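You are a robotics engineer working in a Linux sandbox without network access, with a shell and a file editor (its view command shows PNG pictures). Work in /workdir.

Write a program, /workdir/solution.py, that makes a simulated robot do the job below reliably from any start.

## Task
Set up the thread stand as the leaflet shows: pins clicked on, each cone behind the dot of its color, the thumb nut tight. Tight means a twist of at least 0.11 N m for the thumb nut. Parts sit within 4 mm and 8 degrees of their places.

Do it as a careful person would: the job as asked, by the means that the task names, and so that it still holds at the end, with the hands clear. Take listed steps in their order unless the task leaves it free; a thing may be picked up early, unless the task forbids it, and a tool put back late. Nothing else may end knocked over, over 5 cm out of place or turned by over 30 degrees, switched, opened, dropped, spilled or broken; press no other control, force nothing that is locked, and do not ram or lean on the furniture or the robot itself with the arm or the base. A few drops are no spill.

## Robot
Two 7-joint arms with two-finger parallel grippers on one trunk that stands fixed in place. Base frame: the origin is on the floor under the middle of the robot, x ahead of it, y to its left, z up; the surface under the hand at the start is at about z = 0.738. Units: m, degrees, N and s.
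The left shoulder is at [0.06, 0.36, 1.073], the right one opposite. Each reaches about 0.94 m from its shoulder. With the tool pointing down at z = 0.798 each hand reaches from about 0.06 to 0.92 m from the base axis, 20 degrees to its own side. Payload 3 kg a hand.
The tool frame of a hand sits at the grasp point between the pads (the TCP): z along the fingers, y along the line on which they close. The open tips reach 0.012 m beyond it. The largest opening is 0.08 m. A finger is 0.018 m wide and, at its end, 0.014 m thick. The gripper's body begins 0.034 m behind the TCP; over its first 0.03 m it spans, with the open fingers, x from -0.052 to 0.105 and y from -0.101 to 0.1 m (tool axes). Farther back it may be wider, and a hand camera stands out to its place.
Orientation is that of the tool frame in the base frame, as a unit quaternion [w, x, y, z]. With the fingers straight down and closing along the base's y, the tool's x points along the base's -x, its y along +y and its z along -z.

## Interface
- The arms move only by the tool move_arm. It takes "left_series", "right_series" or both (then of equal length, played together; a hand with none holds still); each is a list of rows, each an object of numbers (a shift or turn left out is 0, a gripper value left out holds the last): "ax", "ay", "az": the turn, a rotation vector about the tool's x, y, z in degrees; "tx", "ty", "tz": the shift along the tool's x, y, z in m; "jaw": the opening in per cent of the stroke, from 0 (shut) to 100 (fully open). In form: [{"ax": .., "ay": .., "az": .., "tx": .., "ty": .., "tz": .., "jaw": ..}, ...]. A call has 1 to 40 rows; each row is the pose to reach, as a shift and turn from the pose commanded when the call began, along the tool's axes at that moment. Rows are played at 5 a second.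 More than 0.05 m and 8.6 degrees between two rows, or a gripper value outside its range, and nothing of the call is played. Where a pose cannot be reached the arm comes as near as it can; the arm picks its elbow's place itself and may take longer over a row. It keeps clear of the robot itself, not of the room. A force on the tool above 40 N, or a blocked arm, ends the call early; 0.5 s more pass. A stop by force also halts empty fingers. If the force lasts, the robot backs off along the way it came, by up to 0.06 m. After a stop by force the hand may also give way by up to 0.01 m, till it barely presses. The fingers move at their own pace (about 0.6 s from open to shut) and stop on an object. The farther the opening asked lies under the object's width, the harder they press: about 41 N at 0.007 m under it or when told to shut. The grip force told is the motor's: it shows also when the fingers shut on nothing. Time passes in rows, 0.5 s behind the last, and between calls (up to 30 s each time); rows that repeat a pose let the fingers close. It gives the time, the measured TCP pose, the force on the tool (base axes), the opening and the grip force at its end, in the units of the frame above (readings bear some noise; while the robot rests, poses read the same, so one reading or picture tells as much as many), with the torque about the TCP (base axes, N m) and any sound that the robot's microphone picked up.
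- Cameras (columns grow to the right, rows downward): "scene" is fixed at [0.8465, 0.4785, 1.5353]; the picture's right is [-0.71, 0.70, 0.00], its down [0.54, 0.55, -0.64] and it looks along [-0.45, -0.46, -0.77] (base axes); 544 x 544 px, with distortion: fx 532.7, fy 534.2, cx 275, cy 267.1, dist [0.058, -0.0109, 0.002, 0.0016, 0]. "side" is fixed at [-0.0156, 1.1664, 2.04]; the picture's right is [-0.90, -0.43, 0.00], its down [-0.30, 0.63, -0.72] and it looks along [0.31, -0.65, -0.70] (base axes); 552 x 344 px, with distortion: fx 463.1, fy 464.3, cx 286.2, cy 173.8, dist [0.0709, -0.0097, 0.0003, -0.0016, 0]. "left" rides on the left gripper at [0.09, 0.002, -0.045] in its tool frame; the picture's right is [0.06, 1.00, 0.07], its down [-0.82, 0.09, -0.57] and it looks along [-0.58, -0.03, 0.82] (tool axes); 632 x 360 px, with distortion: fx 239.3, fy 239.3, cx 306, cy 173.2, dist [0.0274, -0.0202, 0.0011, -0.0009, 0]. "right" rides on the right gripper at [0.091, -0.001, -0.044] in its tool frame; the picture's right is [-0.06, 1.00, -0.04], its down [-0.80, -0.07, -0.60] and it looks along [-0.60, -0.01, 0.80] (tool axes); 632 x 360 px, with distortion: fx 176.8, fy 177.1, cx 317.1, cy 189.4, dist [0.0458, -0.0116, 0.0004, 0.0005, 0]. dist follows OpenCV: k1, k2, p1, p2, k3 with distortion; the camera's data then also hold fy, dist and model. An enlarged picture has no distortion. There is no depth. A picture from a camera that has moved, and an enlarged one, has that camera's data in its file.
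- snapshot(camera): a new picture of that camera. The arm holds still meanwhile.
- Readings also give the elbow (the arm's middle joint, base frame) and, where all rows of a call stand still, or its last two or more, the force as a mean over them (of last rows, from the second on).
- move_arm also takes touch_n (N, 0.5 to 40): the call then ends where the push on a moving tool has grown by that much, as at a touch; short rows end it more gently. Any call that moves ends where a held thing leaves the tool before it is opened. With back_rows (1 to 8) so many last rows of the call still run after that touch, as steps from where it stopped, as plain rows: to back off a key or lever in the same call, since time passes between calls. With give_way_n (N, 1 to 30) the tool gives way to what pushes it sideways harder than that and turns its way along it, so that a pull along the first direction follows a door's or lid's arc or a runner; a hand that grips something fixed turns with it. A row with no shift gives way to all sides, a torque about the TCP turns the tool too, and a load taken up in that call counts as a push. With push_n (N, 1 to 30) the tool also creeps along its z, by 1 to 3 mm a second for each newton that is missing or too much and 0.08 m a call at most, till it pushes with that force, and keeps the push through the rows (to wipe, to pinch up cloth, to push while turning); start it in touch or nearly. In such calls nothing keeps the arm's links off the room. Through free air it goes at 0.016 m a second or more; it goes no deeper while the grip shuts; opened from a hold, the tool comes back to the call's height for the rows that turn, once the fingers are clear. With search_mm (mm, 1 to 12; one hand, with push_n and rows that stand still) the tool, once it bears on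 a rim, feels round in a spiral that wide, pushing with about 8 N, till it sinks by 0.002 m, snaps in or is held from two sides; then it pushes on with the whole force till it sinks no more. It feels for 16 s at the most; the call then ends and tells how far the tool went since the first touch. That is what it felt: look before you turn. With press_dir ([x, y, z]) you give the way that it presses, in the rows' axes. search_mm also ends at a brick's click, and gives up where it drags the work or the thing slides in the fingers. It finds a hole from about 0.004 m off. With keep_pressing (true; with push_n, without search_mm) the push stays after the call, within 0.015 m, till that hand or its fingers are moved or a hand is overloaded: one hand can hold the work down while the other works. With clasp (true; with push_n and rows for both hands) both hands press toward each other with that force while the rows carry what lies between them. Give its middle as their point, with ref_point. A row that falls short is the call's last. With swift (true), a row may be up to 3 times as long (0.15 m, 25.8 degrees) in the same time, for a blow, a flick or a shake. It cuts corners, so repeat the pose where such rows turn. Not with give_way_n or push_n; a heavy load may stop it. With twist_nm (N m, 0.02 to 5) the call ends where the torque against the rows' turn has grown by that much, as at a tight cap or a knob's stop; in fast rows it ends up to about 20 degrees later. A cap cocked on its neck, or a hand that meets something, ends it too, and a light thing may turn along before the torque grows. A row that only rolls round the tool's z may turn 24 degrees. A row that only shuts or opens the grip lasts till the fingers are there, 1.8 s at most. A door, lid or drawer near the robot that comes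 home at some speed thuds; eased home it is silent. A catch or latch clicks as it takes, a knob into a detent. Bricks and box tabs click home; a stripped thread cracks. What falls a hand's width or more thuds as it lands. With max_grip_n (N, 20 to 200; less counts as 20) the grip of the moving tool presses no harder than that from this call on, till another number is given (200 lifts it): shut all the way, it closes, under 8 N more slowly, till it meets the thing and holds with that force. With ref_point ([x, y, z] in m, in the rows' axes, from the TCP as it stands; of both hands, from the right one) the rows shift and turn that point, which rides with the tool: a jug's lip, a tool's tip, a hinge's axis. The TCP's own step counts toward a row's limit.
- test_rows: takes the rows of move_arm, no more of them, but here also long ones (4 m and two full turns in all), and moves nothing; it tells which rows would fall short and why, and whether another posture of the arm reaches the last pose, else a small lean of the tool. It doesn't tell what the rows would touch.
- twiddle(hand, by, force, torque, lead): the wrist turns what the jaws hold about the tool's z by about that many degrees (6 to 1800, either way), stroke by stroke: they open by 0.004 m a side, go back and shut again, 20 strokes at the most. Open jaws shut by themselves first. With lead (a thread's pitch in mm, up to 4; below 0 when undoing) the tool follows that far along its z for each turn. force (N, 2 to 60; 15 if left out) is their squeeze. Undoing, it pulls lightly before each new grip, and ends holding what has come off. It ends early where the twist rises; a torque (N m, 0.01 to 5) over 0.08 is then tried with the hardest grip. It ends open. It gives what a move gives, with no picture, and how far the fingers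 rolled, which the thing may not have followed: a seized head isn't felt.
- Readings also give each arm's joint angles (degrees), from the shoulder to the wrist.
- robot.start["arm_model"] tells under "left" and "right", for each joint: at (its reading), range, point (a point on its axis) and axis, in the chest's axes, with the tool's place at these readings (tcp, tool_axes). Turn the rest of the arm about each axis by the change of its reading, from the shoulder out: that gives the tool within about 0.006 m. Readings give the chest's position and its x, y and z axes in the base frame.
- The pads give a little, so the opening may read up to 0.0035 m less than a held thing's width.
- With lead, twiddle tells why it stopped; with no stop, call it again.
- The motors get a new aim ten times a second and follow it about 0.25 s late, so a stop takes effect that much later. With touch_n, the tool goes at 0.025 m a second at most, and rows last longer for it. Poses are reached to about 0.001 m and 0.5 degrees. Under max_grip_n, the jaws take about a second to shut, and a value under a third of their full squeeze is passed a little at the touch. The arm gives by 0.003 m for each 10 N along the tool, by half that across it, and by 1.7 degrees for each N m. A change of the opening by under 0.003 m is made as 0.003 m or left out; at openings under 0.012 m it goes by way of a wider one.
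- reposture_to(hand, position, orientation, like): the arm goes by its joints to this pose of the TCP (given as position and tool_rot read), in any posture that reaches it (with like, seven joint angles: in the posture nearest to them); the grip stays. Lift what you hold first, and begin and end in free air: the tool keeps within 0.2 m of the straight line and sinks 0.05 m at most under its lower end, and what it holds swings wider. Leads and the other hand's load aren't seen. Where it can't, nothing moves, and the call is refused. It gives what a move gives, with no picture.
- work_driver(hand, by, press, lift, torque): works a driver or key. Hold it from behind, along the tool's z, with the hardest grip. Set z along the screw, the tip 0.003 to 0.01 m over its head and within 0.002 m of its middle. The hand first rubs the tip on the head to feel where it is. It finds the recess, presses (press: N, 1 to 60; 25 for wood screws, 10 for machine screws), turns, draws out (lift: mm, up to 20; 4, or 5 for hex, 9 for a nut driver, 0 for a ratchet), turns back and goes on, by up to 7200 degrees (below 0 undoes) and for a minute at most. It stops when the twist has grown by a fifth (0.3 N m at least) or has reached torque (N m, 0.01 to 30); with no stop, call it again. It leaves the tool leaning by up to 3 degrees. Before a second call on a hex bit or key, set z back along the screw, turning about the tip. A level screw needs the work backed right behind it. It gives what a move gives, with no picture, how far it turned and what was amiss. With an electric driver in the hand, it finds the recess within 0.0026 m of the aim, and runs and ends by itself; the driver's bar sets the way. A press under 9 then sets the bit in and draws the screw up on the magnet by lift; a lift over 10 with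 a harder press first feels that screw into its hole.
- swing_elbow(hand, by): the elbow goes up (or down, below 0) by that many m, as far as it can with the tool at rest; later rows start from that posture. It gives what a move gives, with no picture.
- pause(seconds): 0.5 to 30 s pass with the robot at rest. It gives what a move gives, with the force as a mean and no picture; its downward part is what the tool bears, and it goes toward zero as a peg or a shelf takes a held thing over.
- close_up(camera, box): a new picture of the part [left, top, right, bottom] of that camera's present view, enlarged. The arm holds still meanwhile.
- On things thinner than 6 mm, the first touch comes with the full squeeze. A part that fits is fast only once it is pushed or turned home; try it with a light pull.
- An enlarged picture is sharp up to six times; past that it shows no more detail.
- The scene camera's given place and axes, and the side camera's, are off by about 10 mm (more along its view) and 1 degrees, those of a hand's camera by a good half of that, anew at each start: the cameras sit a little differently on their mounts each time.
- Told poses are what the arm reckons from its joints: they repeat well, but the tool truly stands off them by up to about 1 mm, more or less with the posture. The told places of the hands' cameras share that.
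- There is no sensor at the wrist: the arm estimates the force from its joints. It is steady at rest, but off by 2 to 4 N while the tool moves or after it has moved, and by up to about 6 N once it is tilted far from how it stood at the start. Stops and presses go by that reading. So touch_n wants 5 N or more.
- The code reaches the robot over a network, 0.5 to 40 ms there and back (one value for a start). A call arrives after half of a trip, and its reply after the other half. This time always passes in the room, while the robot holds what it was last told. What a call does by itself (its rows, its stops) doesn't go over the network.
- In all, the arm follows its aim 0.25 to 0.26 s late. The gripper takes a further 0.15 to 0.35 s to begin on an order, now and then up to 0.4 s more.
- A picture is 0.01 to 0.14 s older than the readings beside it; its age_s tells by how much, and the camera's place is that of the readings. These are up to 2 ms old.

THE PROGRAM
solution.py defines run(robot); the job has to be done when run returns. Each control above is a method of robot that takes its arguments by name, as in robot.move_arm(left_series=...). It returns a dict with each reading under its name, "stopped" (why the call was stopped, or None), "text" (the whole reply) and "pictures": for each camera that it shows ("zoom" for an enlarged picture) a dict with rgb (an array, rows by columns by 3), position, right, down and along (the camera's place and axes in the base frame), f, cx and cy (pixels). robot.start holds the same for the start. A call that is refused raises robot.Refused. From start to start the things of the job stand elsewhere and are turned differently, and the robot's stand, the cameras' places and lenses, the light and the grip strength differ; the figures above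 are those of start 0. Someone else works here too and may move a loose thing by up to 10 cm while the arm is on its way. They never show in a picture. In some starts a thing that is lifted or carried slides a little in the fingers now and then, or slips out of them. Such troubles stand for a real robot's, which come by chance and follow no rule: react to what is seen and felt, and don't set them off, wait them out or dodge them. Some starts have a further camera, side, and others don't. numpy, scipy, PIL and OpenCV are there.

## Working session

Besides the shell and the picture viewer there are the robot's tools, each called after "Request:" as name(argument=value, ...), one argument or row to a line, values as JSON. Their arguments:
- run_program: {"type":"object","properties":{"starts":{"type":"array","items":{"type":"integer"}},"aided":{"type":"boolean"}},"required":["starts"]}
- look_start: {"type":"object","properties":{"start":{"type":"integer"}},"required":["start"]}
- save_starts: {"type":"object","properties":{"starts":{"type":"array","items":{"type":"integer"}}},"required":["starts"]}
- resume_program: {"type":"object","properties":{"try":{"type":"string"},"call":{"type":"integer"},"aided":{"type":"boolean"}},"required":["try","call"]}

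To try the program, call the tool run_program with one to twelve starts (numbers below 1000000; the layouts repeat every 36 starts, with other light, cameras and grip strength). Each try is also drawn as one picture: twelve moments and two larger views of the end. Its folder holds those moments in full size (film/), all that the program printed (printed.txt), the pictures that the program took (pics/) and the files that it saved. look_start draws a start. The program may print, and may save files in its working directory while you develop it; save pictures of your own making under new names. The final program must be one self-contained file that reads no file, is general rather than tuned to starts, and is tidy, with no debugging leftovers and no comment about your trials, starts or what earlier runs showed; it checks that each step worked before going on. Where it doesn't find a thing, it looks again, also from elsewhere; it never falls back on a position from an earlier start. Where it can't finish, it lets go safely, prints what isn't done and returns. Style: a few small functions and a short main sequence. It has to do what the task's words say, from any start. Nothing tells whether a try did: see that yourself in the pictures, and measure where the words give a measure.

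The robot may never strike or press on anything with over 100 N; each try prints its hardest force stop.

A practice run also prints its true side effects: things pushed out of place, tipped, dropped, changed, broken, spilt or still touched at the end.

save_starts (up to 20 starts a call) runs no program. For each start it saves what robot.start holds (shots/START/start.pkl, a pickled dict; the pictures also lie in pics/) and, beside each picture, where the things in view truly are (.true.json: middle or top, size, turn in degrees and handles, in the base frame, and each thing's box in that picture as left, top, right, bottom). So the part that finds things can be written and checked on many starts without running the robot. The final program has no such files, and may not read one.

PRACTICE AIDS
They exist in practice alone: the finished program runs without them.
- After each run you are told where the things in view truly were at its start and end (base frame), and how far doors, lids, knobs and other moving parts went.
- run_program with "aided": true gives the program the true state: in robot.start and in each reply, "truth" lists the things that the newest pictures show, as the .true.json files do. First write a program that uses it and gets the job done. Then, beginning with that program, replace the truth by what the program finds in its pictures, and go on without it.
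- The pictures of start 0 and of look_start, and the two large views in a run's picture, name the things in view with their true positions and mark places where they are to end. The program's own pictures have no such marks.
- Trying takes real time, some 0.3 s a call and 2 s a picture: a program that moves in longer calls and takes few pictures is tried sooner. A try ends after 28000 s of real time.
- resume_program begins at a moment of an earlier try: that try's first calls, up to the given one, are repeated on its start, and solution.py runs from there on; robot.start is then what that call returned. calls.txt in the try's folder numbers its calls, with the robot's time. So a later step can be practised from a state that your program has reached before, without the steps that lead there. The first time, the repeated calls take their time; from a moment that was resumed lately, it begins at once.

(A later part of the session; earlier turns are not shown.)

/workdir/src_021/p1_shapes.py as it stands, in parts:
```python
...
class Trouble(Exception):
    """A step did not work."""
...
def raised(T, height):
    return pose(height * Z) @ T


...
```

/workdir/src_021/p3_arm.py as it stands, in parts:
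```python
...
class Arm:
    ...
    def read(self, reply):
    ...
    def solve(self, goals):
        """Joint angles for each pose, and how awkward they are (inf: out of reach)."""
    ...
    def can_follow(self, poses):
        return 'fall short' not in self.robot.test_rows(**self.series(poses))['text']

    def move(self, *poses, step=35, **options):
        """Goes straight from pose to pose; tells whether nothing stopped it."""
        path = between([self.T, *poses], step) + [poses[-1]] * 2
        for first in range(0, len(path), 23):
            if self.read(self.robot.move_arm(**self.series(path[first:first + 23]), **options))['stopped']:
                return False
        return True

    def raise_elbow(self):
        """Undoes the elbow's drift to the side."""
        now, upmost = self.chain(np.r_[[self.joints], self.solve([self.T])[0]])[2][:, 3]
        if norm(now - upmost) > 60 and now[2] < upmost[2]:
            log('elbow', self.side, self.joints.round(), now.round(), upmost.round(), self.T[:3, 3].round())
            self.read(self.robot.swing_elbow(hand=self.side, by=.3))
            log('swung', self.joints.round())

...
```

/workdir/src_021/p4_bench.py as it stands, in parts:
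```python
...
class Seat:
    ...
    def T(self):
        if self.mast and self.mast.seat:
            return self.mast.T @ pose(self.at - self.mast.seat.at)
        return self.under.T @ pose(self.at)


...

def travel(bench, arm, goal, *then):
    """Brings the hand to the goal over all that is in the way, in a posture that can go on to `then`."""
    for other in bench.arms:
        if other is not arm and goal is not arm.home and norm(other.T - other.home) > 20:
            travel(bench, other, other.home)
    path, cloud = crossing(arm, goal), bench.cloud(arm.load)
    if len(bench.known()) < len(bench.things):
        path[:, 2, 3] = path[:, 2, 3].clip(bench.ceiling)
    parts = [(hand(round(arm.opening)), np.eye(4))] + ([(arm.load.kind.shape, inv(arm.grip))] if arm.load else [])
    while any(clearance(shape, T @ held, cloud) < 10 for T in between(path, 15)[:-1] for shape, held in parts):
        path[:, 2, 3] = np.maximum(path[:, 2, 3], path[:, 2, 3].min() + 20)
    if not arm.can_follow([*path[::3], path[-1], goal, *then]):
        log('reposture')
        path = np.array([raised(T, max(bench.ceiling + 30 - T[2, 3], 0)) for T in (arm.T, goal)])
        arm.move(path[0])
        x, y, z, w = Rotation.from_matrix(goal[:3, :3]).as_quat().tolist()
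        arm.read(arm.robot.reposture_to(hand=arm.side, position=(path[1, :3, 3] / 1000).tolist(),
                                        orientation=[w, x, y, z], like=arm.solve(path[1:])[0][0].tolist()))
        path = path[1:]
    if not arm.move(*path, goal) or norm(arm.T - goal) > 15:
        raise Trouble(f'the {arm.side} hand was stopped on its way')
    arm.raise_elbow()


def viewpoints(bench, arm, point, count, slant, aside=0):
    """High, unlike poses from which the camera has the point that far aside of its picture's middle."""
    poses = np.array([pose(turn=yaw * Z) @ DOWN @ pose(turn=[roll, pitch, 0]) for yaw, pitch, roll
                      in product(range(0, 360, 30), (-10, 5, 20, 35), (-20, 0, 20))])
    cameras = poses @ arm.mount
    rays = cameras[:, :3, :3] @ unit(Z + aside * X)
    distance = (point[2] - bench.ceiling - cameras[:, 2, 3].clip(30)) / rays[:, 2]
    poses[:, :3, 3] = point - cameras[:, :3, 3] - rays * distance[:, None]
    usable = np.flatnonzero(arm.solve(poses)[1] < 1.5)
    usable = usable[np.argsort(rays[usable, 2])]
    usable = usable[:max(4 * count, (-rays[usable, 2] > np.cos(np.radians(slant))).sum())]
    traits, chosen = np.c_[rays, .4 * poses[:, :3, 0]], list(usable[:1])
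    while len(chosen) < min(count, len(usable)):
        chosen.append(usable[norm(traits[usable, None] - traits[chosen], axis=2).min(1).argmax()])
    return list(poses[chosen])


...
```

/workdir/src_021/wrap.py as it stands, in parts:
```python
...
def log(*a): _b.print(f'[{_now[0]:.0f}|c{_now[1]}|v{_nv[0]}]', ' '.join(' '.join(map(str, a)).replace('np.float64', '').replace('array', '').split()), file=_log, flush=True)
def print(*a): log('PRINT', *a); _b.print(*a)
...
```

```bash
cd /workdir/src && cat p1_shapes.py p2_vision.py p2b_search.py
```

```text
"""Sets up the thread stand: pins, holders, cones, masts, guide bar and thumb nut.

Every part is found by fitting the edges of its shape to pictures of the hand cameras.
Lengths are in mm, angles in degrees; a pose is a 4 x 4 matrix in the robot's base frame.
"""
from collections import namedtuple
from contextlib import suppress
from functools import cache
from itertools import islice, product, takewhile

import cv2
import numpy as np
from numpy.linalg import inv, norm
from scipy.optimize import least_squares, linear_sum_assignment
from scipy.spatial import ConvexHull, KDTree
from scipy.spatial.distance import cdist
from scipy.spatial.transform import Rotation

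X, Y, Z = np.eye(3)


class Trouble(Exception):
    """A step did not work."""


# ---------------------------------------------------------------- poses

def pose(shift=(0, 0, 0), turn=(0, 0, 0)):
    """The pose, or row of poses, with that shift and rotation vector."""
    shift, turn = np.broadcast_arrays(shift, turn)
    T = np.zeros(shift.shape[:-1] + (4, 4))
    T[..., :3, :3] = Rotation.from_rotvec(np.array(turn, float), degrees=True).as_matrix()
    T[..., :3, 3], T[..., 3, 3] = shift, 1
    return T


def frame(axes, metres):
    """The pose with these axes and this origin, as the robot tells them."""
    return pose(1000 * np.array(metres), rotvec(np.transpose(axes)))


def rotvec(T):
    return Rotation.from_matrix(T[..., :3, :3]).as_rotvec(degrees=True)


def apply(T, points):
    return points @ T[:3, :3].T + T[:3, 3]


def raised(T, height):
    return pose(height * Z) @ T


def unit(vectors):
    return vectors / np.maximum(norm(vectors, axis=-1, keepdims=True), 1e-9)


def wrap(angle, period=360):
    return (angle + period / 2) % period - period / 2


def swing(a, b):
    """The rotation vector that takes direction a to direction b."""
    axis = np.cross(a, b)
    return unit(axis) * np.degrees(np.arctan2(norm(axis), a @ b))


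DOWN = pose(turn=180 * Y)


# ---------------------------------------------------------------- shapes

def solid(z0, z1, r0, r1=None, core=(0, 0), at=(0, 0), rims=(1, 1)):
    """An upright frustum whose section is a rectangle of half sides `core`, grown by r."""
    return [*at, *core, z0, z1, r0, r0 if r1 is None else r1, *rims]


def box(z0, z1, half_x, half_y, r=1, **more):
    return solid(z0, z1, r, core=(half_x - r, half_y - r), **more)


def line(z, r, **more):
    """A closed line on a level face: a printed ring or the mouth of a hole."""
    return solid(z, z, r, rims=(1, 0), **more)


def gap(shape, points):
    """The signed distance of points from a shape, which is an array of solids."""
    x, y, a, b, z0, z1, r0, r1 = shape[shape[:, 5] > shape[:, 4], :8].T
    dx, dy, z = abs(points[..., :1] - x) - a, abs(points[..., 1:2] - y) - b, points[..., 2:]

    def corner(u, v):
        return np.where((u > 0) & (v > 0), np.sqrt(u * u + v * v), np.maximum(u, v))

    side = corner(dx, dy) - r0 - (r1 - r0) * np.clip((z - z0) / (z1 - z0), 0, 1)
    return corner(side, np.maximum(z0 - z, z - z1)).min(-1)


def rings(shape, count=96):
    """The lower and upper rim of each solid, as polygons."""
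    angles = (np.arange(count) + .5) * 2 * np.pi / count
    out, s = np.c_[np.cos(angles), np.sin(angles)], shape[:, None, None]
    level = s[..., :2] + np.sign(out) * s[..., 2:4] + out * shape[:, 6:8, None, None]
    return np.concatenate([level, shape[:, 4:6, None, None].repeat(count, 2)], -1)


def outline(shape, eye, count):
    """Evenly spread points and tangents on the rims and silhouettes, as seen from eye."""
    here = rings(shape)
    ahead, low, high, rims = np.roll(here, -1, 2), here[:, 0], here[:, 1], shape[:, 8:] > 0
    facing = (np.cross(ahead[:, 0] - low, high - low) * (eye - low)).sum(-1) > 0
    sides = facing != np.roll(facing, 1, 1)
    starts = np.r_[here[rims].reshape(-1, 3), low[sides]]
    ends = np.r_[ahead[rims].reshape(-1, 3), high[sides]]
    run = np.cumsum(norm(ends - starts, axis=1))
    marks = (np.arange(count) + .5) * run[-1] / count
    k = np.searchsorted(run, marks)
    tangents = unit(ends - starts)[k]
    return ends[k] - tangents * (run[k] - marks)[:, None], tangents


def skin(shape, step):
    """Points on the surface, about a step apart."""
    corners = rings(shape).reshape(-1, 3)
    spans = [slice(a - 1, b + step, step) for a, b in zip(corners.min(0), corners.max(0))]
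    points = np.mgrid[spans].reshape(3, -1).T
    points = points[abs(gap(shape, points) - step / 2) <= step / 2]
    away = gap(shape, points)[:, None]
    return points - away * unit(gap(shape, points[:, None] + .01 * np.eye(3)) - away)


class Kind:
    """A sort of thing. Its z axis points up where it is mounted.

    turns: in how many ways round it fits; rests: the tilts at which it may lie;
    grips: (x, z, width) of the places to hold it by.
    """

    def __init__(self, name, solids, turns=24, rests=(0,), grips=()):
        self.name, self.shape = name, np.array(solids, float)
        self.turns, self.rests, self.grips = turns, rests, grips
        self.corners = rings(self.shape, 16).reshape(-1, 3)
        self.middle = (self.corners.min(0) + self.corners.max(0)) / 2
        self.radius = norm(self.corners - self.middle, axis=1).max()
        self.skin = skin(self.shape, 5 + self.radius / 25)


def resting(kind, tilt):
    """The pose of a thing that lies at that tilt on the plane z = 0, its middle over the origin."""
    T = pose(turn=tilt * Y) @ pose(-kind.middle)
    return raised(T, -apply(T, kind.corners)[:, 2].min())


class Thing:
    def __init__(self, kind, T=None):
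        self.kind, self.T = kind, T
        self.colour = self.seat = None
        self.support = 0

    @property
    def middle(self):
        return apply(self.T, self.kind.middle)

    @property
    def corners(self):
        return apply(self.T, self.kind.corners)


STUDS = [(x, -18) for x in (-99, -33, 33, 99)]
DOTS = [(x, -50) for x, _ in STUDS]
SOCKET = (0, 44)
PLATE = 18

BASE = Kind('base', [
    box(-16, -3, 137, 62, 14), solid(-3, 0, 14, 11, core=(123, 48), rims=(0, 1)),
    box(0, 22, 13, 13, 3, at=SOCKET), line(22, 1, core=(6.5, 6.5), at=SOCKET),
    *[line(0, r, at=dot) for dot in DOTS for r in (5.9, 7.5)],
    *[solid(0, 6.9, 5, at=stud) for stud in STUDS],
    *[solid(6.9, 8, 5, 3.9, at=stud, rims=(0, 1)) for stud in STUDS]], turns=1)
PIN = Kind('pin', [solid(0, 13, 13), solid(13, 78.5, 4), solid(78.5, 80, 4, 2.5, rims=(0, 1))],
           rests=(0, 97), grips=[(0, z, 8) for z in (62, 70, 50, 30)])
HOLDER = Kind('holder', [solid(0, 3.5, 18.8), solid(3.5, 38, 13.3, 10.2), line(38, 4.5)],
              rests=(0, 15, 104), grips=[(0, 32, 22)])
CONE = Kind('cone', [solid(0, 2, 23, rims=(1, 0)), solid(2, 68, 24.2, 17.5), solid(68, 77, 10.8),
                     line(77, 7.6)], rests=(0, 96), grips=[(0, 60, 38)])
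LOWER = Kind('lower mast', [box(0, 20, 6, 6), box(20, 110, 10, 10, 2), line(110, 1, core=(6.5, 6.5))],
             turns=4, rests=(0, 90), grips=[(0, 92, 20)])
UPPER = Kind('upper mast', [box(0, 20, 6, 6), box(20, 104, 8.5, 8.5, 1.5), box(104, 112, 6, 6),
                            solid(112, 125, 3)], turns=4, rests=(0, 90), grips=[(0, 96, 17)])
BAR = Kind('guide bar', [
    *[box(1, 8.3, 52.5, 8, 1.5, at=(x, 0)) for x in (-62.5, 62.5)],
    box(0, 9.5, 12, 12, 2), line(9.5, .5, core=(6.5, 6.5)),
    *[line(8.3, r, at=(x, 0)) for x, _ in STUDS for r in (3, 5)]],
    turns=2, grips=[(0, 5, 24)] + [(x, 5, 16) for x in (-50, 50, -68, 68, -86, 86)])
NUT = Kind('thumb nut', [solid(0, 15.5, 13.8), solid(15.5, 16.5, 13.8, 12.8, rims=(0, 1))],
           grips=[(0, 15, 27)])
BLOCK = Kind('block', [box(-1, 19, 18, 18, 1.5)], turns=4)
LEAFLET = Kind('leaflet', [box(0, 302, 1.5, 213)], turns=1, rests=(30,))
MASTS = LOWER, UPPER


@cache
def hand(opening):
    """The gripper with its camera and wrist, in the tool frame."""
    fingers = [box(z0, z1, half_x, half_y, at=(0, side * (opening / 2 + out))) for side in (-1, 1)
               for z0, z1, half_x, half_y, out in ((-8, 12, 9, 7, 7), (-14, -2, 10, 7, 14), (-34, -14, 11, 9, 18))]
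    return np.array(fingers + [
        solid(-93, -34, 16, 12, core=(10, 91)), box(-88, -42, 18, 23, at=(-37, 0)),
        box(-89, -47, 21, 19, at=(90, 0)), box(-100, -65, 30, 10, at=(50, 0)),
        solid(-260, -90, 50), box(-148, -107, 30, 30, 15, at=(0, 65))])


# ---------------------------------------------------------------- seeing

class View:
    """An enlarged picture, the pose of its camera, and the hand that stands before it."""

    def __init__(self, picture, camera, own_hand):
        self.rgb = cv2.GaussianBlur(picture['rgb'], (0, 0), .7)
        self.lens = np.array([[picture['f'], 0, picture['cx']], [0, picture['f'], picture['cy']], Z])
        self.camera, self.own_hand = camera, own_hand

    def pixels(self, points):
        seen = apply(self.lens @ inv(self.camera)[:3], points)
        return (seen[..., :2] / np.maximum(seen[..., 2:], 1)).astype('f4')

    def shades(self, points):
        """The logarithm of the colour at a grid of points."""
        rgb = cv2.remap(self.rgb, self.pixels(points), None, cv2.INTER_LINEAR, borderMode=cv2.BORDER_REPLICATE)
        return np.log(rgb + np.float32(40))

    def shows(self, points, bodies):
        """Which points lie in the picture, hidden by none of the (pose, shape) bodies."""
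        pixels = self.pixels(points)
        inside = ((pixels > 3) & (pixels < np.array(self.rgb.shape[1::-1]) - 4)).all(1)
        inside[inside] = in_sight(points[inside], self.camera[:3, 3], [self.own_hand, *bodies])
        return inside


def in_sight(points, eye, bodies):
    """Which points have a free line to the eye."""
    free = np.ones(len(points), bool)
    shares = np.r_[np.geomspace(.002, .1, 12), np.arange(.13, .9, .03)]
    rays = points[:, None] + (eye - points)[:, None] * shares[:, None]
    for T, shape in bodies:
        local, corners = apply(inv(T), rays), rings(shape, 16).reshape(-1, 3)
        near = ((local > corners.min(0)) & (local < corners.max(0))).all(-1)
        free[np.nonzero(near)[0][gap(shape, local[near]) < -.1]] = False
    return free


def edges(view, thing, bodies, reach):
    """The thing's visible outline: points, normals, and offsets and strengths of edges beside them."""
    eye = view.camera[:3, 3]
    points, tangents = outline(thing.kind.shape, apply(inv(thing.T), eye), int(100 + 3 * thing.kind.radius))
    points, tangents = apply(thing.T, points), tangents @ thing.T[:3, :3].T
    seen = view.shows(points, [(thing.T, thing.kind.shape), *bodies])
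    if not seen.any():
        return None
    points, rays = points[seen], unit(eye - points[seen])
    normals = unit(np.cross(tangents[seen], rays))
    step = max(np.median((points - eye) @ view.camera[:3, 2]) / view.lens[0, 0], reach / 25)
    count = int(reach / step) + 4
    offsets = step * np.arange(-count, count + 1)
    grid = points[:, None] + normals[:, None] * offsets[:, None]
    a, b, c = (view.shades(grid + k * step * np.cross(normals, rays)[:, None]) for k in (-1.5, 0, 1.5))
    mean = (a + b + c) / 3
    across, along = norm(mean[:, 2:] - mean[:, :-2], axis=2), norm(c - a, axis=2)[:, 2:-2]
    before, peak, after = across[:, :-2], across[:, 1:-1], across[:, 2:]
    strength = (peak > before) * (peak >= after) * (along < .7 * peak) * peak ** 2 / (peak ** 2 + .07 ** 2)
    place = offsets[2:-2] + step * np.clip((after - before) / np.maximum(2 * peak - before - after, 1e-6), -1, 1) / 2
    best = np.argsort(-strength, 1)[:, :5]
    return points, normals, np.take_along_axis(place, best, 1), np.take_along_axis(strength, best, 1)


def settle(slopes, offsets, strength, starts, home, spread, blurs):
    """From each start, slides the outline onto the edges; gives the best motion and its support."""
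    motions, stiffness = starts, len(slopes) / 200 / spread ** 2
    for blur in blurs:
        pull = strength * np.exp(-.5 * ((offsets - (motions @ slopes.T)[..., None]) / blur) ** 2)
        aims, weights = offsets[np.arange(len(slopes)), pull.argmax(2)], pull.max(2)
        weighted = slopes.T * weights[:, None]
        motions = np.linalg.solve(weighted @ slopes + np.diag(stiffness),
                                  weighted @ aims[..., None] + (stiffness * home)[:, None])[..., 0]
    best = (weights.mean(1) - .003 * (((motions - home) / spread) ** 2).sum(1)).argmax()
    return motions[best], weights[best].sum() / max(len(slopes), 60)


def fit(thing, views, bodies, spread, blur=.5, about=None):
    """Moves the thing to where the views show it; gives the share of its outline that was found.

    spread: how far it may be off, as shifts and turns in the frame `about` (level, if left out).
    """
    about = pose(thing.middle) if about is None else about
    spread, moved, dice = np.array(spread, float), np.zeros(6), np.random.default_rng(0)
    for share, tries in ((1, 12), (.4, 6), (.1, 1)):
        reach = 3 * blur + 2.5 * share * spread[:3].max()
        found = [e for e in (edges(view, thing, bodies, reach) for view in views) if e]
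        if not found:
            thing.support = 0
            break
        points, normals, offsets, strength = map(np.concatenate, zip(*found))
        normals = normals @ about[:3, :3]
        slopes = np.c_[normals, np.radians(np.cross(apply(inv(about), points), normals))]
        starts = np.r_[np.zeros((1, 6)), dice.normal(size=(tries - 1, 6)) * spread * share]
        blurs = np.geomspace(reach / 3, blur, 8)
        motion, thing.support = settle(slopes, offsets, strength, starts, -moved, spread, blurs)
        thing.T = about @ pose(motion[:3], motion[3:]) @ inv(about) @ thing.T
        moved += motion
    return thing.support


class Relief:
    """The edges in several views, laid on level planes, to search the table for a shape."""

    def __init__(self, views, area, cell):
        self.cell, self.size = cell, (1120 // cell, 720 // cell)
        self.grid = area @ np.diag([self.cell, self.cell, 1, 1]) @ pose([-self.size[0] / 2, -self.size[1] / 2, 0])
        self.maps = [(self.edge_map(view), apply(inv(self.grid), view.camera[:3, 3])) for view in views]
        self.layers = {}

    def edge_map(self, view):
        """For each cell of the table: the edge's doubled direction, and whether the view shows it."""
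        fine = self.grid @ np.diag([.5, .5, 1, 1]) @ pose([-.5, -.5, 0])
        warp = inv((view.lens @ (inv(view.camera) @ fine)[:3])[:, [0, 1, 3]]), (2 * self.size[0], 2 * self.size[1])
        shades = cv2.warpPerspective(np.log(view.rgb + np.float32(40)), *warp)
        shown = cv2.erode(cv2.warpPerspective(np.ones(view.rgb.shape[:2], 'u1'), *warp), np.ones((7, 7)))
        slope = ((cv2.Scharr(shades, -1, 1, 0) + 1j * cv2.Scharr(shades, -1, 0, 1)) ** 2).sum(2) * shown
        slope /= cv2.GaussianBlur(abs(slope), (0, 0), 2) + .6
        field = cv2.GaussianBlur(np.dstack([slope.real, slope.imag, shown]), (0, 0), .8)
        return cv2.resize(field, self.size, interpolation=cv2.INTER_AREA).astype('f2')

    def layer(self, height):
        """The mean of the views' edges, if all that they show were at this height."""
        if height not in self.layers:
            total = 0
            for field, eye in self.maps:
                share = height / eye[2]
                total += cv2.warpAffine(field.astype('f4'), np.c_[np.eye(2) * (1 - share), eye[:2] * share], self.size)
            self.layers[height] = np.pad((total[..., 0] + 1j * total[..., 1]) / (total[..., 2] + 1), 80)
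        return self.layers[height]

    def scores(self, points, tangents):
        """How well the outline fits at each cell; its edges must show in every direction."""
        phases = (tangents[:, 1] + 1j * tangents[:, 0]) ** 2
        groups = np.round(np.angle(phases / phases[0]) / np.pi).astype(int) % 2
        sums = np.zeros((2, *self.size[::-1]), 'c8')
        for point, phase, group in zip(points, phases, groups):
            x, y = 80 + np.round(point[:2] / self.cell).astype(int)
            sums[group] += self.layer(4 * round(point[2] / 4))[y:y + self.size[1], x:x + self.size[0]] * complex(phase)
        return np.sqrt(sums.real.clip(0).prod(0)) / len(points)

    def candidates(self, kind, tilt, height, count):
        """The likeliest poses of a shape that rests at that tilt, that high over the table."""
        rest = raised(resting(kind, tilt), height)
        shape = np.r_[kind.shape, BLOCK.shape] if kind in MASTS and not tilt else kind.shape
        eye = apply(inv(rest), 600 * Z)
        points, tangents = outline(shape, eye, 130)
        tangents = tangents @ rest[:3, :3].T
        seen = in_sight(points, eye, [(np.eye(4), shape)]) & (abs(tangents[:, 2]) < .9)
        points, tangents = apply(rest, points[seen]), tangents[seen]
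        step = 30 if kind.turns > 4 and tilt < 30 else 75 * self.cell / kind.radius
        yaws = np.arange(0, 360 / (1 if tilt else kind.turns), step)
        best, which = np.zeros((2, *self.size[::-1]))
        for yaw in yaws:
            turned = pose(turn=yaw * Z)
            score = self.scores(apply(turned, points), apply(turned, tangents))
            which[score > best], best = yaw, np.maximum(best, score)
        ys, xs = np.nonzero((best == cv2.dilate(best, np.ones((9, 9)))) & (best > 0))
        top = np.argsort(-best[ys, xs])[:count]
        return [pose(apply(self.grid, np.array([x, y, 0])), which[y, x] * Z + swing(X, unit(self.grid[:3, 0]))) @ rest
                for x, y in zip(xs[top], ys[top])]
```

```bash
cd /workdir/src && cat p5_find.py p6_plan.py; cat wrap.py ../build.sh rep.py
```

```text
# ---------------------------------------------------------------- finding things

SEEN = .36      # the share of its outline by which a thing counts as seen


def spot_base(arm, near):
    """The base as the camera sees it from where the hand is, and the view; None if it isn't there."""
    relief = Relief([arm.picture((0, 0), .7)], pose(near, 90 * Z), 4)
    for T in relief.candidates(BASE, 0, 2, 5):
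        view = arm.look(apply(T, BASE.corners))
        ways = [Thing(BASE, T @ pose(turn=turn * Z)) for turn in (0, 180)]
        for base in ways:
            fit(base, [view], [], (3, 3, 12, .5, .5, 1.5), .8, pose(T[:3, 3], swing(Z, (view.camera - T)[:3, 3])))
            fit(base, [view], [], (1, 1, 2, 1, 1, 1))
        base = max(ways, key=lambda way: way.support)
        if base.support > SEEN:
            return base, view
    return None


def find_base(bench):
    """Looks down from one place after another until the base shows."""
    for x, out, arm in product((480, 600, 380), (.5, 1.3), bench.arms):
        y = out * arm.shoulder[1]
        for _ in tour(bench, arm, [pose([x, y, bench.ceiling + 100]) @ DOWN @ pose(turn=15 * Y)]):
            if sighting := spot_base(arm, [x + 100, y, bench.floor]):
                bench.move_base(upright(sighting[0].T))
                return
    raise Trouble('the base was not found')


def calibrate(bench, arm):
    """Finds how the camera truly sits on the hand, from views of the base; tells whether they agree."""
    first, marks = bench.base.T, BASE.skin[::40]
    stations = [T for aside in (-.6, .6) for T in viewpoints(bench, arm, first[:3, 3], 4, 38, aside)]
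    sightings = [s for _ in tour(bench, arm, stations) if (s := spot_base(arm, first[:3, 3] - PLATE * Z))]
    if len(sightings) < 5:
        return False

    def expected(x, view):
        return inv(view.camera @ pose(x[:3], x[3:6])) @ first @ pose(x[6:9], x[9:])

    def misses(x):
        return 400 * np.ravel([unit(apply(expected(x, view), marks)) - unit(apply(inv(view.camera) @ base.T, marks))
                               for base, view in sightings])

    for _ in range(3):
        best = least_squares(misses, np.zeros(12), loss='soft_l1', f_scale=.3)
        for base, view in sightings:
            base.T = view.camera @ expected(best.x, view)
            fit(base, [view], [], (1, 1, 1, .3, .3, .3))
    if best.fun.std() > .6 or np.percentile([base.support for base, _ in sightings], 25) < SEEN:
        return False
    arm.mount = arm.mount @ pose(best.x[:3], best.x[3:6])
    bench.base.T = upright(first @ pose(best.x[6:9], best.x[9:]))
    bench.floor = bench.base.T[2, 3] - PLATE
    return True


def upright(T, about=(0, 0, 0)):
    """The pose, tipped about a point of its own until its z axis is plumb."""
    return T @ pose(about, swing(Z, T[2, :3])) @ inv(pose(about))


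def refit(bench, thing, views, spread=1.5, blur=.7):
    """Fits a loose thing; tells whether it was seen."""
    turn = 60 * spread / thing.kind.radius
    fit(thing, views, bench.bodies(thing), (spread, spread, 1.5, 2, 2, turn), blur)
    if thing.T[2, 2] > .997 and thing.kind is not BAR:
        thing.T = upright(thing.T, thing.kind.middle)
    return thing.support > SEEN


def follow_base(bench, views, depth=1.2):
    """Fits the base, and moves all that is mounted along; tells whether it was seen."""
    base = Thing(BASE, bench.base.T)
    seen = fit(base, views, bench.bodies(bench.base), (3, 3, depth, .1, .1, depth)) > .75 * SEEN
    if seen:
        bench.move_base(upright(base.T))
    log('base', round(base.support, 2), bench.base.T[:3, 3], rotvec(base.T))
    return seen


def colour(views, points, bodies):
    """The middling shade of these points, in the views that show them."""
    return np.median(np.concatenate([view.shades(points[None])[0, view.shows(points, bodies)] for view in views]), 0)


def search(bench, views, area, heights):
    """Finds the things whose place is unknown: the best fits that overlap nothing else."""
    missing, guesses = [thing for thing in bench.things if thing.T is None and thing.kind is not BLOCK], []
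    fine, coarse = Relief(views, area, 2), Relief(views, area, 4)
    for kind, height in product(dict.fromkeys(thing.kind for thing in missing), heights):
        relief, count = coarse if kind is LEAFLET else fine, 7 + len(bench.all(kind))
        poses = [seat.T for seat in bench.seats if seat.kind is kind and bench.mat]
        for tilt in kind.rests:
            poses += relief.candidates(kind, tilt, height + {BAR: 6, LEAFLET: -3}.get(kind, 0), count)
        guesses += [guess for T in poses if refit(bench, guess := Thing(kind, T), views, relief.cell)]
    for guess in sorted(guesses, key=lambda guess: -guess.support):
        for thing in missing:
            if thing.T is None and thing.kind is guess.kind and not overlaps(bench, guess):
                thing.T, thing.support = guess.T, guess.support
    for block, (mast,) in zip(bench.all(BLOCK), map(bench.all, MASTS)):
        if block.T is None:
            block.T = mast.T


def overlaps(bench, thing):
    """Whether the thing takes up the room of a known one."""
    if any(seat.kind is thing.kind and is_seated(thing, seat) for seat in bench.free_seats()):
        return any(other.kind is thing.kind and norm(other.middle - thing.middle) < 10 for other in bench.known())
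    return any((gap(a.kind.shape, apply(inv(a.T) @ b.T, b.kind.skin)) < 1.5).mean() > .15
               for other in bench.known(thing, *bench.all(BLOCK)) for a, b in ((thing, other), (other, thing)))


def review(bench, views):
    """Forgets the place of whatever is no longer seen there."""
    if not follow_base(bench, views):
        find_base(bench)
        follow_base(bench, views, 4)
    mounted = [thing for thing in bench.things if thing.seat]
    covered = [a for a, b in product(mounted, mounted) if unit(b.seat.at - a.seat.at)[2] > .999]
    for thing in bench.known(bench.base, *bench.all(BLOCK), *covered, *[arm.load for arm in bench.arms]):
        if not refit(bench, thing, views):
            thing.T = None
        if thing.seat and not is_seated(thing, thing.seat):
            thing.seat = None


def read_colours(bench, views):
    """Notes the colour of each cone's thread and of the dot before each cone's seat."""
    thread = CONE.skin[abs(CONE.skin[:, 2] - 40) < 20]
    for cone in bench.all(CONE):
        if cone.T is not None and not cone.seat and not bench.holder(cone):
            cone.colour = colour(views, apply(cone.T, thread), bench.bodies())
    for seat, dot in zip([seat for seat in bench.seats if seat.kind is CONE], DOTS):
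        if seat.colour is None:
            points = rings(np.array([line(.2, 2.5, at=dot)]), 8)[0, 0]
            seat.colour = colour(views, apply(bench.base.T, points), bench.bodies())


def survey(bench):
    """Looks over the whole table, from more and more places, until every thing is found."""
    area = raised(bench.base.T, -PLATE) @ pose(turn=Z * 180 * (bench.base.T[0, 1] < 0))
    for count, slant, heights in ((2, 25, [0]), (3, 35, [0, PLATE]), (4, 30, [0, PLATE])):
        views = []
        for point in apply(area, np.array([(260, 0, 0), (0, -40, 0), (0, 200, 0), (-260, 0, 0)])):
            arm = min(bench.workers, key=lambda arm: norm(arm.shoulder - point))
            for _ in tour(bench, arm, viewpoints(bench, arm, point, count, slant)):
                views += arm.look_around()
        review(bench, views)
        search(bench, views, area, heights)
        read_colours(bench, views)
        log('survey', [(t.kind.name, round(float(t.support), 2) if t.T is not None else None) for t in bench.things])
        if len(bench.known()) == len(bench.things):
            return


def get_bearings(bench):
    """Calibrates the cameras of the arms that reach the work, and finds the parts."""
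    find_base(bench)
    for arm in sorted(bench.arms, key=lambda arm: norm(arm.shoulder - bench.base.middle)):
        if norm(arm.shoulder - bench.base.middle) < 930 and (calibrate(bench, arm) or calibrate(bench, arm)):
            bench.workers.append(arm)
    if not bench.workers:
        raise Trouble('the base was not seen clearly')
    survey(bench)
    bench.mat = ConvexHull(bench.cloud(*bench.all(LEAFLET))[1:, :2])
    bench.supports = bench.cloud(*[thing for thing in bench.things if thing.kind is not BAR])


# ---------------------------------------------------------------- choosing a grip

Plan = namedtuple('Plan', 'cost thing arm grip opening seat spin', defaults=(None, None))
LEANS = (0, 15, -15, 30, -30, 45, -45, -52, 55, -60, 72, -72, 85, -85, 97, -97, 110, -110, 125, -125)
HOVER = 55


def cheapest(plans):
    return min(filter(None, plans), key=lambda plan: plan.cost, default=None)


def lowest(shape, poses):
    return (poses[:, 2, :3] @ rings(shape, 16).reshape(-1, 3).T).min(1) + poses[:, 2, 3]


def spins(kind):
    return pose(turn=np.arange(0, 360, 360 / kind.turns)[:, None] * Z)


def effort(bench, arm, poses, opening, cloud, lift):
    """How awkward it is to bring the open hand down to each pose from that far above (inf: impossible)."""
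    shape, free, cost = hand(opening), np.zeros(len(poses)), np.full(len(poses), np.inf)
    for k in np.flatnonzero((lowest(shape, poses) > bench.floor - 4) & (lowest(shape[6:], poses) > bench.floor + 3)):
        free[k] = clearance(shape, poses[k], cloud)
    able = np.flatnonzero(free > 1.5)
    if len(able):
        joints, strain = arm.solve(np.r_[poses[able], raised(poses[able], lift)])
        _, axes, pivots = arm.chain(joints)
        for k, worst, axis, elbow, wrist in zip(able, strain.reshape(2, -1).max(0), axes[:, 5], pivots[:, 3], pivots[:, 4]):
            forearm = wrist + np.array([55 * axis, -55 * axis, (elbow - wrist) / 3])
            if forearm[:, 2].min() > bench.floor + 75 and cdist(forearm, cloud).min() > 80:
                cost[k] = worst + 15 / free[k]
    across = (abs(poses[:, 1, 3] - arm.shoulder[1]) - 400).clip(0)
    return cost + across / 100 + 2.5 * abs(poses[:, 2, 0]) + 20 * abs(poses[:, 2, 1])


def grips(bench, thing, cloud, steepest=180):
    """The ways to pick the thing up, as plans without a seat; those that have failed come dearer."""
    kind, arms = thing.kind, sorted(bench.workers, key=lambda arm: norm(arm.shoulder - thing.middle))
    if arm := bench.holder(thing):
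        yield Plan(0, thing, arm, arm.grip, round(arm.opening) + 9)
        return
    leans = [lean for lean in LEANS if abs(lean) <= steepest * (kind is not NUT)]
    for lean, (rank, (x, z, width)), arm in product(leans, enumerate(kind.grips), arms):
        plain = pose([x, 0, z]) @ DOWN @ pose(turn=lean * Y)
        poses = thing.T @ spins(kind) @ plain
        rise = (thing.corners[:, 2].min() + 1.5 - lowest(hand(width + 11)[:6], poses)).clip(0)
        poses[:, 2, 3] += rise
        poses, cost = poses[rise < 12], rank / 2 + rise[rise < 12] / 5
        for tried, T in bench.failures:
            cost += 6 * (arm is tried) * (norm(poses - T, axis=(1, 2)) < 5) * (poses[:, :3, 0] @ T[:3, 0] > .9)
        for opening, dearer in ((width + 11, 0), (width + 6, 4)):
            if len(poses) and clearance(hand(opening), plain, kind.skin) > 2:
                total = cost + dearer + effort(bench, arm, poses, opening, cloud, HOVER)
                if total.min() < np.inf:
                    yield Plan(total.min(), thing, arm, inv(thing.T) @ poses[total.argmin()], opening)
                    break


def plan_move(bench, thing, seats, cloud, ways=None):
    """An easy way to bring the thing to one of the seats in one grip, or None."""
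    plans, turns = [], spins(thing.kind)
    for way in grips(bench, thing, cloud, 60) if ways is None else ways:
        poses = np.concatenate([raised(seat.T, seat.drop) @ turns @ way.grip for seat in seats])
        cost = way.cost + effort(bench, way.arm, poses, way.opening, cloud, seats[0].entry + 25)
        if seats[0].under is bench.base or thing.T[2, 2] < .9:
            cost[poses[:, 2, 0] > .75] = np.inf       # the hand would hide the seat from its camera
        if cost.min() < np.inf:
            seat, turn = divmod(cost.argmin(), len(turns))
            plans.append(way._replace(cost=cost.min(), seat=seats[seat], spin=turns[turn]))
        if cost.min() < 4 + len(plans) / 2:
            break
    return cheapest(plans)


def free_spots(bench, thing, tilt):
    """Unlike places on the mat where the thing can rest at that tilt, the roomiest first."""
    kind, rest = thing.kind, resting(thing.kind, tilt)
    places = np.mgrid[-360:361:20, -200:201:20, :360:15 if tilt or kind is BAR else 360].reshape(3, -1).T
    poses = raised(bench.base.T, -PLATE) @ pose(places * (X + Y), places * Z) @ rest
    marks = kind.skin[::len(kind.skin) // 20]
    prints = marks @ poses[:, :2, :3].swapaxes(1, 2) + poses[:, None, :2, 3]
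    apart = KDTree(np.r_[bench.cloud(thing), bench.supports][:, :2]).query(prints, distance_upper_bound=80)[0]
    inside = -(prints @ bench.mat.equations[:, :2].T + bench.mat.equations[:, 2]).max(2)
    room = np.minimum(apart, inside + 35).min(1).clip(0, 80)
    chosen = []
    for k in np.argsort(norm(places[:, :2], axis=1) / 10 - room):
        if room[k] > 18 and (norm(prints[chosen] - prints[k], axis=2).max(1) > 45).all():
            chosen.append(k)
            yield Seat(kind, Thing(kind, poses[k]))


def plan_relay(bench, thing, seats, later):
    """A way to set the thing down where it can be taken on to a seat, past the `later` obstacles; or None.

    It is stood up if that can be done; else it is laid so that it can be mounted or stood up next.
    """
    cloud, stands = bench.cloud(thing), list(islice(free_spots(bench, thing, 0), 40))
    options = [(stands, seats, 75)]
    if thing.T[2, 2] < .9:
        lairs = list(islice(free_spots(bench, thing, thing.kind.rests[-1]), 40))
        options = [(stands, seats, 60), (lairs, seats, 180), (lairs, stands[:8], 180)]
    for spots, goals, steepest in options:
        ways, plans = sorted(grips(bench, thing, cloud, steepest), key=lambda way: way.cost)[:16], []
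        for spot in spots:
            there = len(plans) < 4 and plan_move(bench, thing, [spot], cloud, ways)
            if there and (onward := plan_move(bench, spot.under, goals, later)):
                plans.append(there._replace(cost=there.cost + onward.cost))
        if plans:
            return cheapest(plans)
    return None


def later_cloud(bench, kind, seats):
    """What will be in the way when the turn of these seats has come."""
    filled = list(takewhile(lambda seat: seat.kind is not kind, bench.seats))
    filled += [seat for seat in bench.seats if seat.kind is kind and seat not in seats]
    left = [thing for thing in bench.known() if thing.kind not in {kind, *(seat.kind for seat in filled)}]
    return np.concatenate([apply(item.T, item.kind.skin) for item in filled + left])




# ---- development wrapper
import builtins as _b, pickle as _pk, time as _t, traceback as _tb
cv2.setNumThreads(1)
np.set_printoptions(suppress=True, precision=1, linewidth=200)
_log = open('log.txt', 'w'); _now = [0, 0]; _VIEWS = open('views.pkl', 'wb'); _nv = [0]
def log(*a): _b.print(f'[{_now[0]:.0f}|c{_now[1]}|v{_nv[0]}]', ' '.join(' '.join(map(str, a)).replace('np.float64', '').replace('array', '').split()), file=_log, flush=True)
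def print(*a): log('PRINT', *a); _b.print(*a)
class _Robot:
    def __init__(s, r): s._r = r; s.start = r.start; s.Refused = r.Refused; s.truth = r.start.get('truth')
    def __getattr__(s, n):
        def f(**k):
            r = getattr(s._r, n)(**k); _now[0] = r.get('time', _now[0]); _now[1] += 1
            if r.get('truth') is not None: s.truth = r['truth']
            e = [l for l in r['text'].split('\n') if l.startswith(('heard',))]
            if r.get('stopped') or e: log(n, 'STOP' if r.get('stopped') else '', str(r.get('stopped') or '')[:160], e or '')
            if n == 'test_rows' and 'fall short' in r['text']: log('short', r['text'][-260:])
            if n == 'twiddle': log([l for l in r['text'].split('\n') if not l.startswith(('time', 'left', 'right', 'chest', 'stops so'))])
            return r
        return f
_pic = Arm.picture
def _picture(s, aim, half):
    v = _pic(s, aim, half); v.n = _nv[0]; _nv[0] += 1
    _pk.dump(dict(jpg=cv2.imencode('.jpg', v.rgb, [cv2.IMWRITE_JPEG_QUALITY, 98, cv2.IMWRITE_JPEG_SAMPLING_FACTOR, 0x111111])[1], lens=v.lens, camera=v.camera, own_hand=v.own_hand, side=s.side, time=_now[0], truth=s.robot.truth, opening=s.opening), _VIEWS); _VIEWS.flush()
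    return v
Arm.picture = _picture
_halts = [0]
def halt():
    _halts[0] += 1
    if _halts[0] > HALTS: raise SystemError('too many troubles')
HALTS = 3
def describe(b, p):
    _pk.dump(dict(call=_now[1], floor=b.floor, things=[(t.kind.name, t.T, t.support) for t in b.things], seat=[b.seats.index(t.seat) if t.seat else None for t in b.things], colours=[t.colour for t in b.things + b.seats], mat=b.mat.points, supports=b.supports, mounts={a.side: a.mount for a in b.workers}), open(f'scene_{_now[1]}.pkl', 'wb'))
    a = np.degrees(np.arccos(np.clip(-p.grip[2, 2], -1, 1))) * np.sign(p.grip[2, 0])
    return f"{p.thing.kind.name} {p.thing.middle.round()} {p.arm.side} lean {a:.0f} grip {p.grip[:3, 3].round(1)} open {p.opening} cost {p.cost:.0f} -> {p.seat.at if p.seat.under is b.base else ('spot', p.seat.T[:3, 3].round())}"
_run = run
def run(robot):
    _pk.dump(robot.start, open('start.pkl', 'wb'))
    try: _run(_Robot(robot))
    except Exception: print(_tb.format_exc()[-400:])
    log('cpu', round(_t.process_time()))
#!/bin/bash
# usage: build.sh [extra files…]  → solution.py ; lib.py holds the parts alone
export LC_ALL=C; cd /workdir/src; cat p[0-9]*.py > lib.py; cat lib.py "$@" > ../solution.py; python -m py_compile ../solution.py
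import sys,re,glob
for d in sorted(glob.glob(f'/workdir/runs/{sys.argv[1]}_start*'),key=lambda d:int(d.split('start')[-1])):
    if len(sys.argv)>2 and d.split('start')[-1] not in sys.argv[2:]: continue
    L=open(d+'/log.txt').read().split('\n'); print('==',d.split('/')[-1],L[-2],'relays',sum('PLAN' in l and 'spot' in l for l in L), 'repost',sum('reposture' in l for l in L),
      'min',{k:min([float(m) for m in re.findall(r'\] '+k+r' ([\d.]+)','\n'.join(L))] or [0]) for k in('sight','base','mast','sits','nut','straight')})
    plan='';n=0
    for l in L:
        if 'PLAN' in l or 'cpu' in l:
            if n>2: print('  tries',n-1,plan[:110])
            plan=l;n=0
        n+='] grip [' in l
        if 'PRINT' in l: print('  ',plan[:110]);print('    ',l[:160])
        elif ('STOP' in l and 'as was asked' not in l and 'rose to the torque' not in l) or ('heard' in l and 'snap' not in l): print('    ',l[:130],l[-30:] if 'heard' in l else '')
        elif '] straight' in l: print('    ',l)
```

```bash
cd /workdir/runs && cat 021_start*/log.txt 020_start*/log.txt 019_start*/log.txt 2>/dev/null | grep '\] joints' | python -c "
import sys,re,numpy as np
D=[]
for l in sys.stdin:
    m=re.findall(r'\[([-\d. ]+)\]',l)
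    j,d=[np.array(x.split(),float) for x in m[-2:]]
    D.append(np.r_[j,d])
D=np.array(D);print(len(D));np.set_printoptions(suppress=True,linewidth=200)
print(np.percentile(abs(D[:,7:]),[50,90,97,100],axis=0))
print(D[abs(D[:,7:]).max(1)>35])
"; grep -n -B8 -A3 'blocked' 021_start23/log.txt | cut -c1-220; grep -c reposture 021_start*/log.txt
```

```text
296
[[ 11.     1.    13.     0.     5.     0.     3.  ]
 [ 26.5    4.    29.     1.    16.5    4.     9.  ]
 [ 41.45   6.    39.     1.    21.     9.15  13.15]
 [152.    61.   150.    20.   231.    69.   152.  ]]
[[ -85.  -23.  152.  125.  -68.   33.  -55. -152.  -43.  150.    1.    9.   -9.   -3.]
 [ 107.   48.  -36.   94.  145.  -17.   85.    4.   12.    8.  -20.  231.  -19.  141.]
 [  88.   22.  -48.  132.  -75.   20.  -55.   79.    3.  -83.    1.   17.  -22.   -4.]
 [  46.  -12.  -38.  162.  -16.   29. -162.   41.   -2.  -45.   -1.  -19.    1.   13.]
 [ -50.   13.   66.  149.  -24.   29. -151.  -49.    8.   45.   -1.  -21.    2.   15.]
 [   5.    2.  -11.  147.  112.   42. -145.  -52.   -2.   52.   -0.   -1.   -3.   -1.]
 [ -30.    2.   22.  144.  119.   28. -143. -116.   61.  114.   -9.   79.   54.  -45.]
 [ -15.   20.   48.  134.   88.   16.   50.  -35.    6.   37.   -0.   -6.  -10.   -0.]
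 [  59.   23.   -6.  118.  -46.   53.  -53.   34.   -3.  -36.    2.   14.  -10.   -7.]
 [  66.   22.  -21.  120.   12.   40.   52.   35.    1.  -36.   -0.   21.    0.  -14.]
 [ -34.   38.   38.  131.  -72.  -32.   10.  -44.   27.   30.   -2. -184.  -69.  152.]
 [ -35.   38.   39.  132.  -70.  -32.    8.  -45.   27.   32.   -2. -183.  -69.  151.]
 [ -18.    6.   58.  142.   -8.   35. -147.  -38.    3.   37.   -0.   -7.    0.    5.]
 [ -36.  -16.   37.  149.   14.   45. -133.  -38.   -3.   39.   -0.   15.    1.  -11.]
 [ -36.   42.   55.  142.  -25.  -31.  -30.  -66.   30.   58.   10. -153.  -62.  117.]
 [ -23.   10.   71.  142.  -16.   36. -159.  -40.    6.   39.   -0.  -13.    1.    9.]
 [ -25.   13.   52.  135.  -17.   38.   80.  -49.    5.   48.   -0.  -16.    1.   12.]]
59-[304|c212|v87] PLAN pin [569. 18. 761.] right lean -60 grip [-10.3 0. 60.6] open 19 cost 11 -> [ 99 -18 0]
60-[323|c217|v87] joints [ 26. 67. 30. 42. -27. 114. 2.] [ -7. 3. 17. -1. -13. 2. 4.]
61-[324|c220|v89] sight 0.54 [ 0.2 1.4 -0.5] [ 0.3 -0.3 -0. ] over floor -1.3
62-[329|c221|v89] lower [ 0.2 -0.3 0.4] [-1.3 0.8 1.1]
63-[333|c224|v90] grip [((0.71), ([ 0.2, -0.4, 0. ]), ([-0. , -0.4, 0.1])), ((0.71), ([ 0.2, -0.4, 0.1]), ([-0. , -0.7, 0.2]))] 6.8999999999999995
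64-[338|c226|v90] elbow right [-55. 53. 63. 141. -38. -17. -35.] [ 277. -542. 1235.] [ 200. -324. 1366.] [ 592. -134. 934.]
65-[339|c227|v90] swung [-34. 38. 38. 131. -72. -32. 10.]
66-[339|c227|v90] joints [-34. 38. 38. 131. -72. -32. 10.] [ -44. 27. 30. -2. -184. -69. 152.]
67:[341|c229|v91] move_arm STOP stopped in row 4 (right hand): the arm was blocked (hand on something outside); the commanded pose is now the measured one
68-[341|c229|v91] PRINT the hand was stopped over the base; looking again
69-[341|c229|v91] None
70-[352|c236|v91] elbow right [ -74. 31. 115. 131. -59. 75. -112.] [ 169. -465. 1362.] [ 61. -331. 1398.] [ 509. -154. 1074.]
021_start10/log.txt:2
021_start13/log.txt:0
021_start16/log.txt:1
021_start19/log.txt:1
021_start20/log.txt:2
021_start23/log.txt:1
021_start7/log.txt:0
021_start8/log.txt:0
```

```bash
cd /workdir/src && cat ed.py && python - <<'E'
import re
s=open('p4_bench.py').read()
old=s[s.index("    if not arm.can_follow([*path[::3]"):s.index("def viewpoints")]
new='''    if arm.can_follow([*path[::3], path[-1], goal, *then]):
        follow(arm, *path, goal)
        if not then or abs(arm.joints - arm.solve([goal])[0]).max() < 100:
            return
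    reposture(bench, arm, goal)
    follow(arm, goal)


'''
s=s.replace(old,new)
s=s.replace('''def travel(bench''','''def follow(arm, *poses):
    if not arm.move(*poses) or norm(arm.T - poses[-1]) > 15:
        raise Trouble(f'the {arm.side} hand was stopped on its way')
    arm.raise_elbow()


def reposture(bench, arm, goal):
    """Takes the arm by its joints, high over the table, into the planned posture above the goal."""
    log('reposture', arm.joints.round())
    here, there = (raised(T, max(bench.ceiling + 30 - T[2, 3], 0)) for T in (arm.T, goal))
    arm.move(here)
    x, y, z, w = Rotation.from_matrix(goal[:3, :3]).as_quat().tolist()
    arm.read(arm.robot.reposture_to(hand=arm.side, position=(there[:3, 3] / 1000).tolist(),
                                    orientation=[w, x, y, z], like=arm.solve([there])[0][0].tolist()))


def travel(bench''')
open('p4_bench.py','w').write(s)
E
grep -n "follow(" p*.py; ../build.sh wrap.py; df -h /workdir | tail -1; du -sh ../runs
```

```text
def sub(f,*pairs):
    s=open(f).read()
    for a,b in zip(pairs[::2],pairs[1::2]):
        assert a in s,(f,a); s=s.replace(a,b)
    open(f,'w').write(s)
p3_arm.py:90:    def can_follow(self, poses):
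p4_bench.py:80:def follow(arm, *poses):
p4_bench.py:107:    if arm.can_follow([*path[::3], path[-1], goal, *then]):
p4_bench.py:108:        follow(arm, *path, goal)
p4_bench.py:112:    follow(arm, goal)
/dev/vda        252G  5.6G   76G   7% /
4.0G	../runs
```

```bash
cd /workdir/src && sed -i 's/def follow(arm/def go(arm/; s/ follow(arm, / go(arm, /' p4_bench.py && ../build.sh wrap.py && grep -n " go(" p*.py
```

```text
p4_bench.py:80:def go(arm, *poses):
p4_bench.py:108:        go(arm, *path, goal)
p4_bench.py:112:    go(arm, goal)
```

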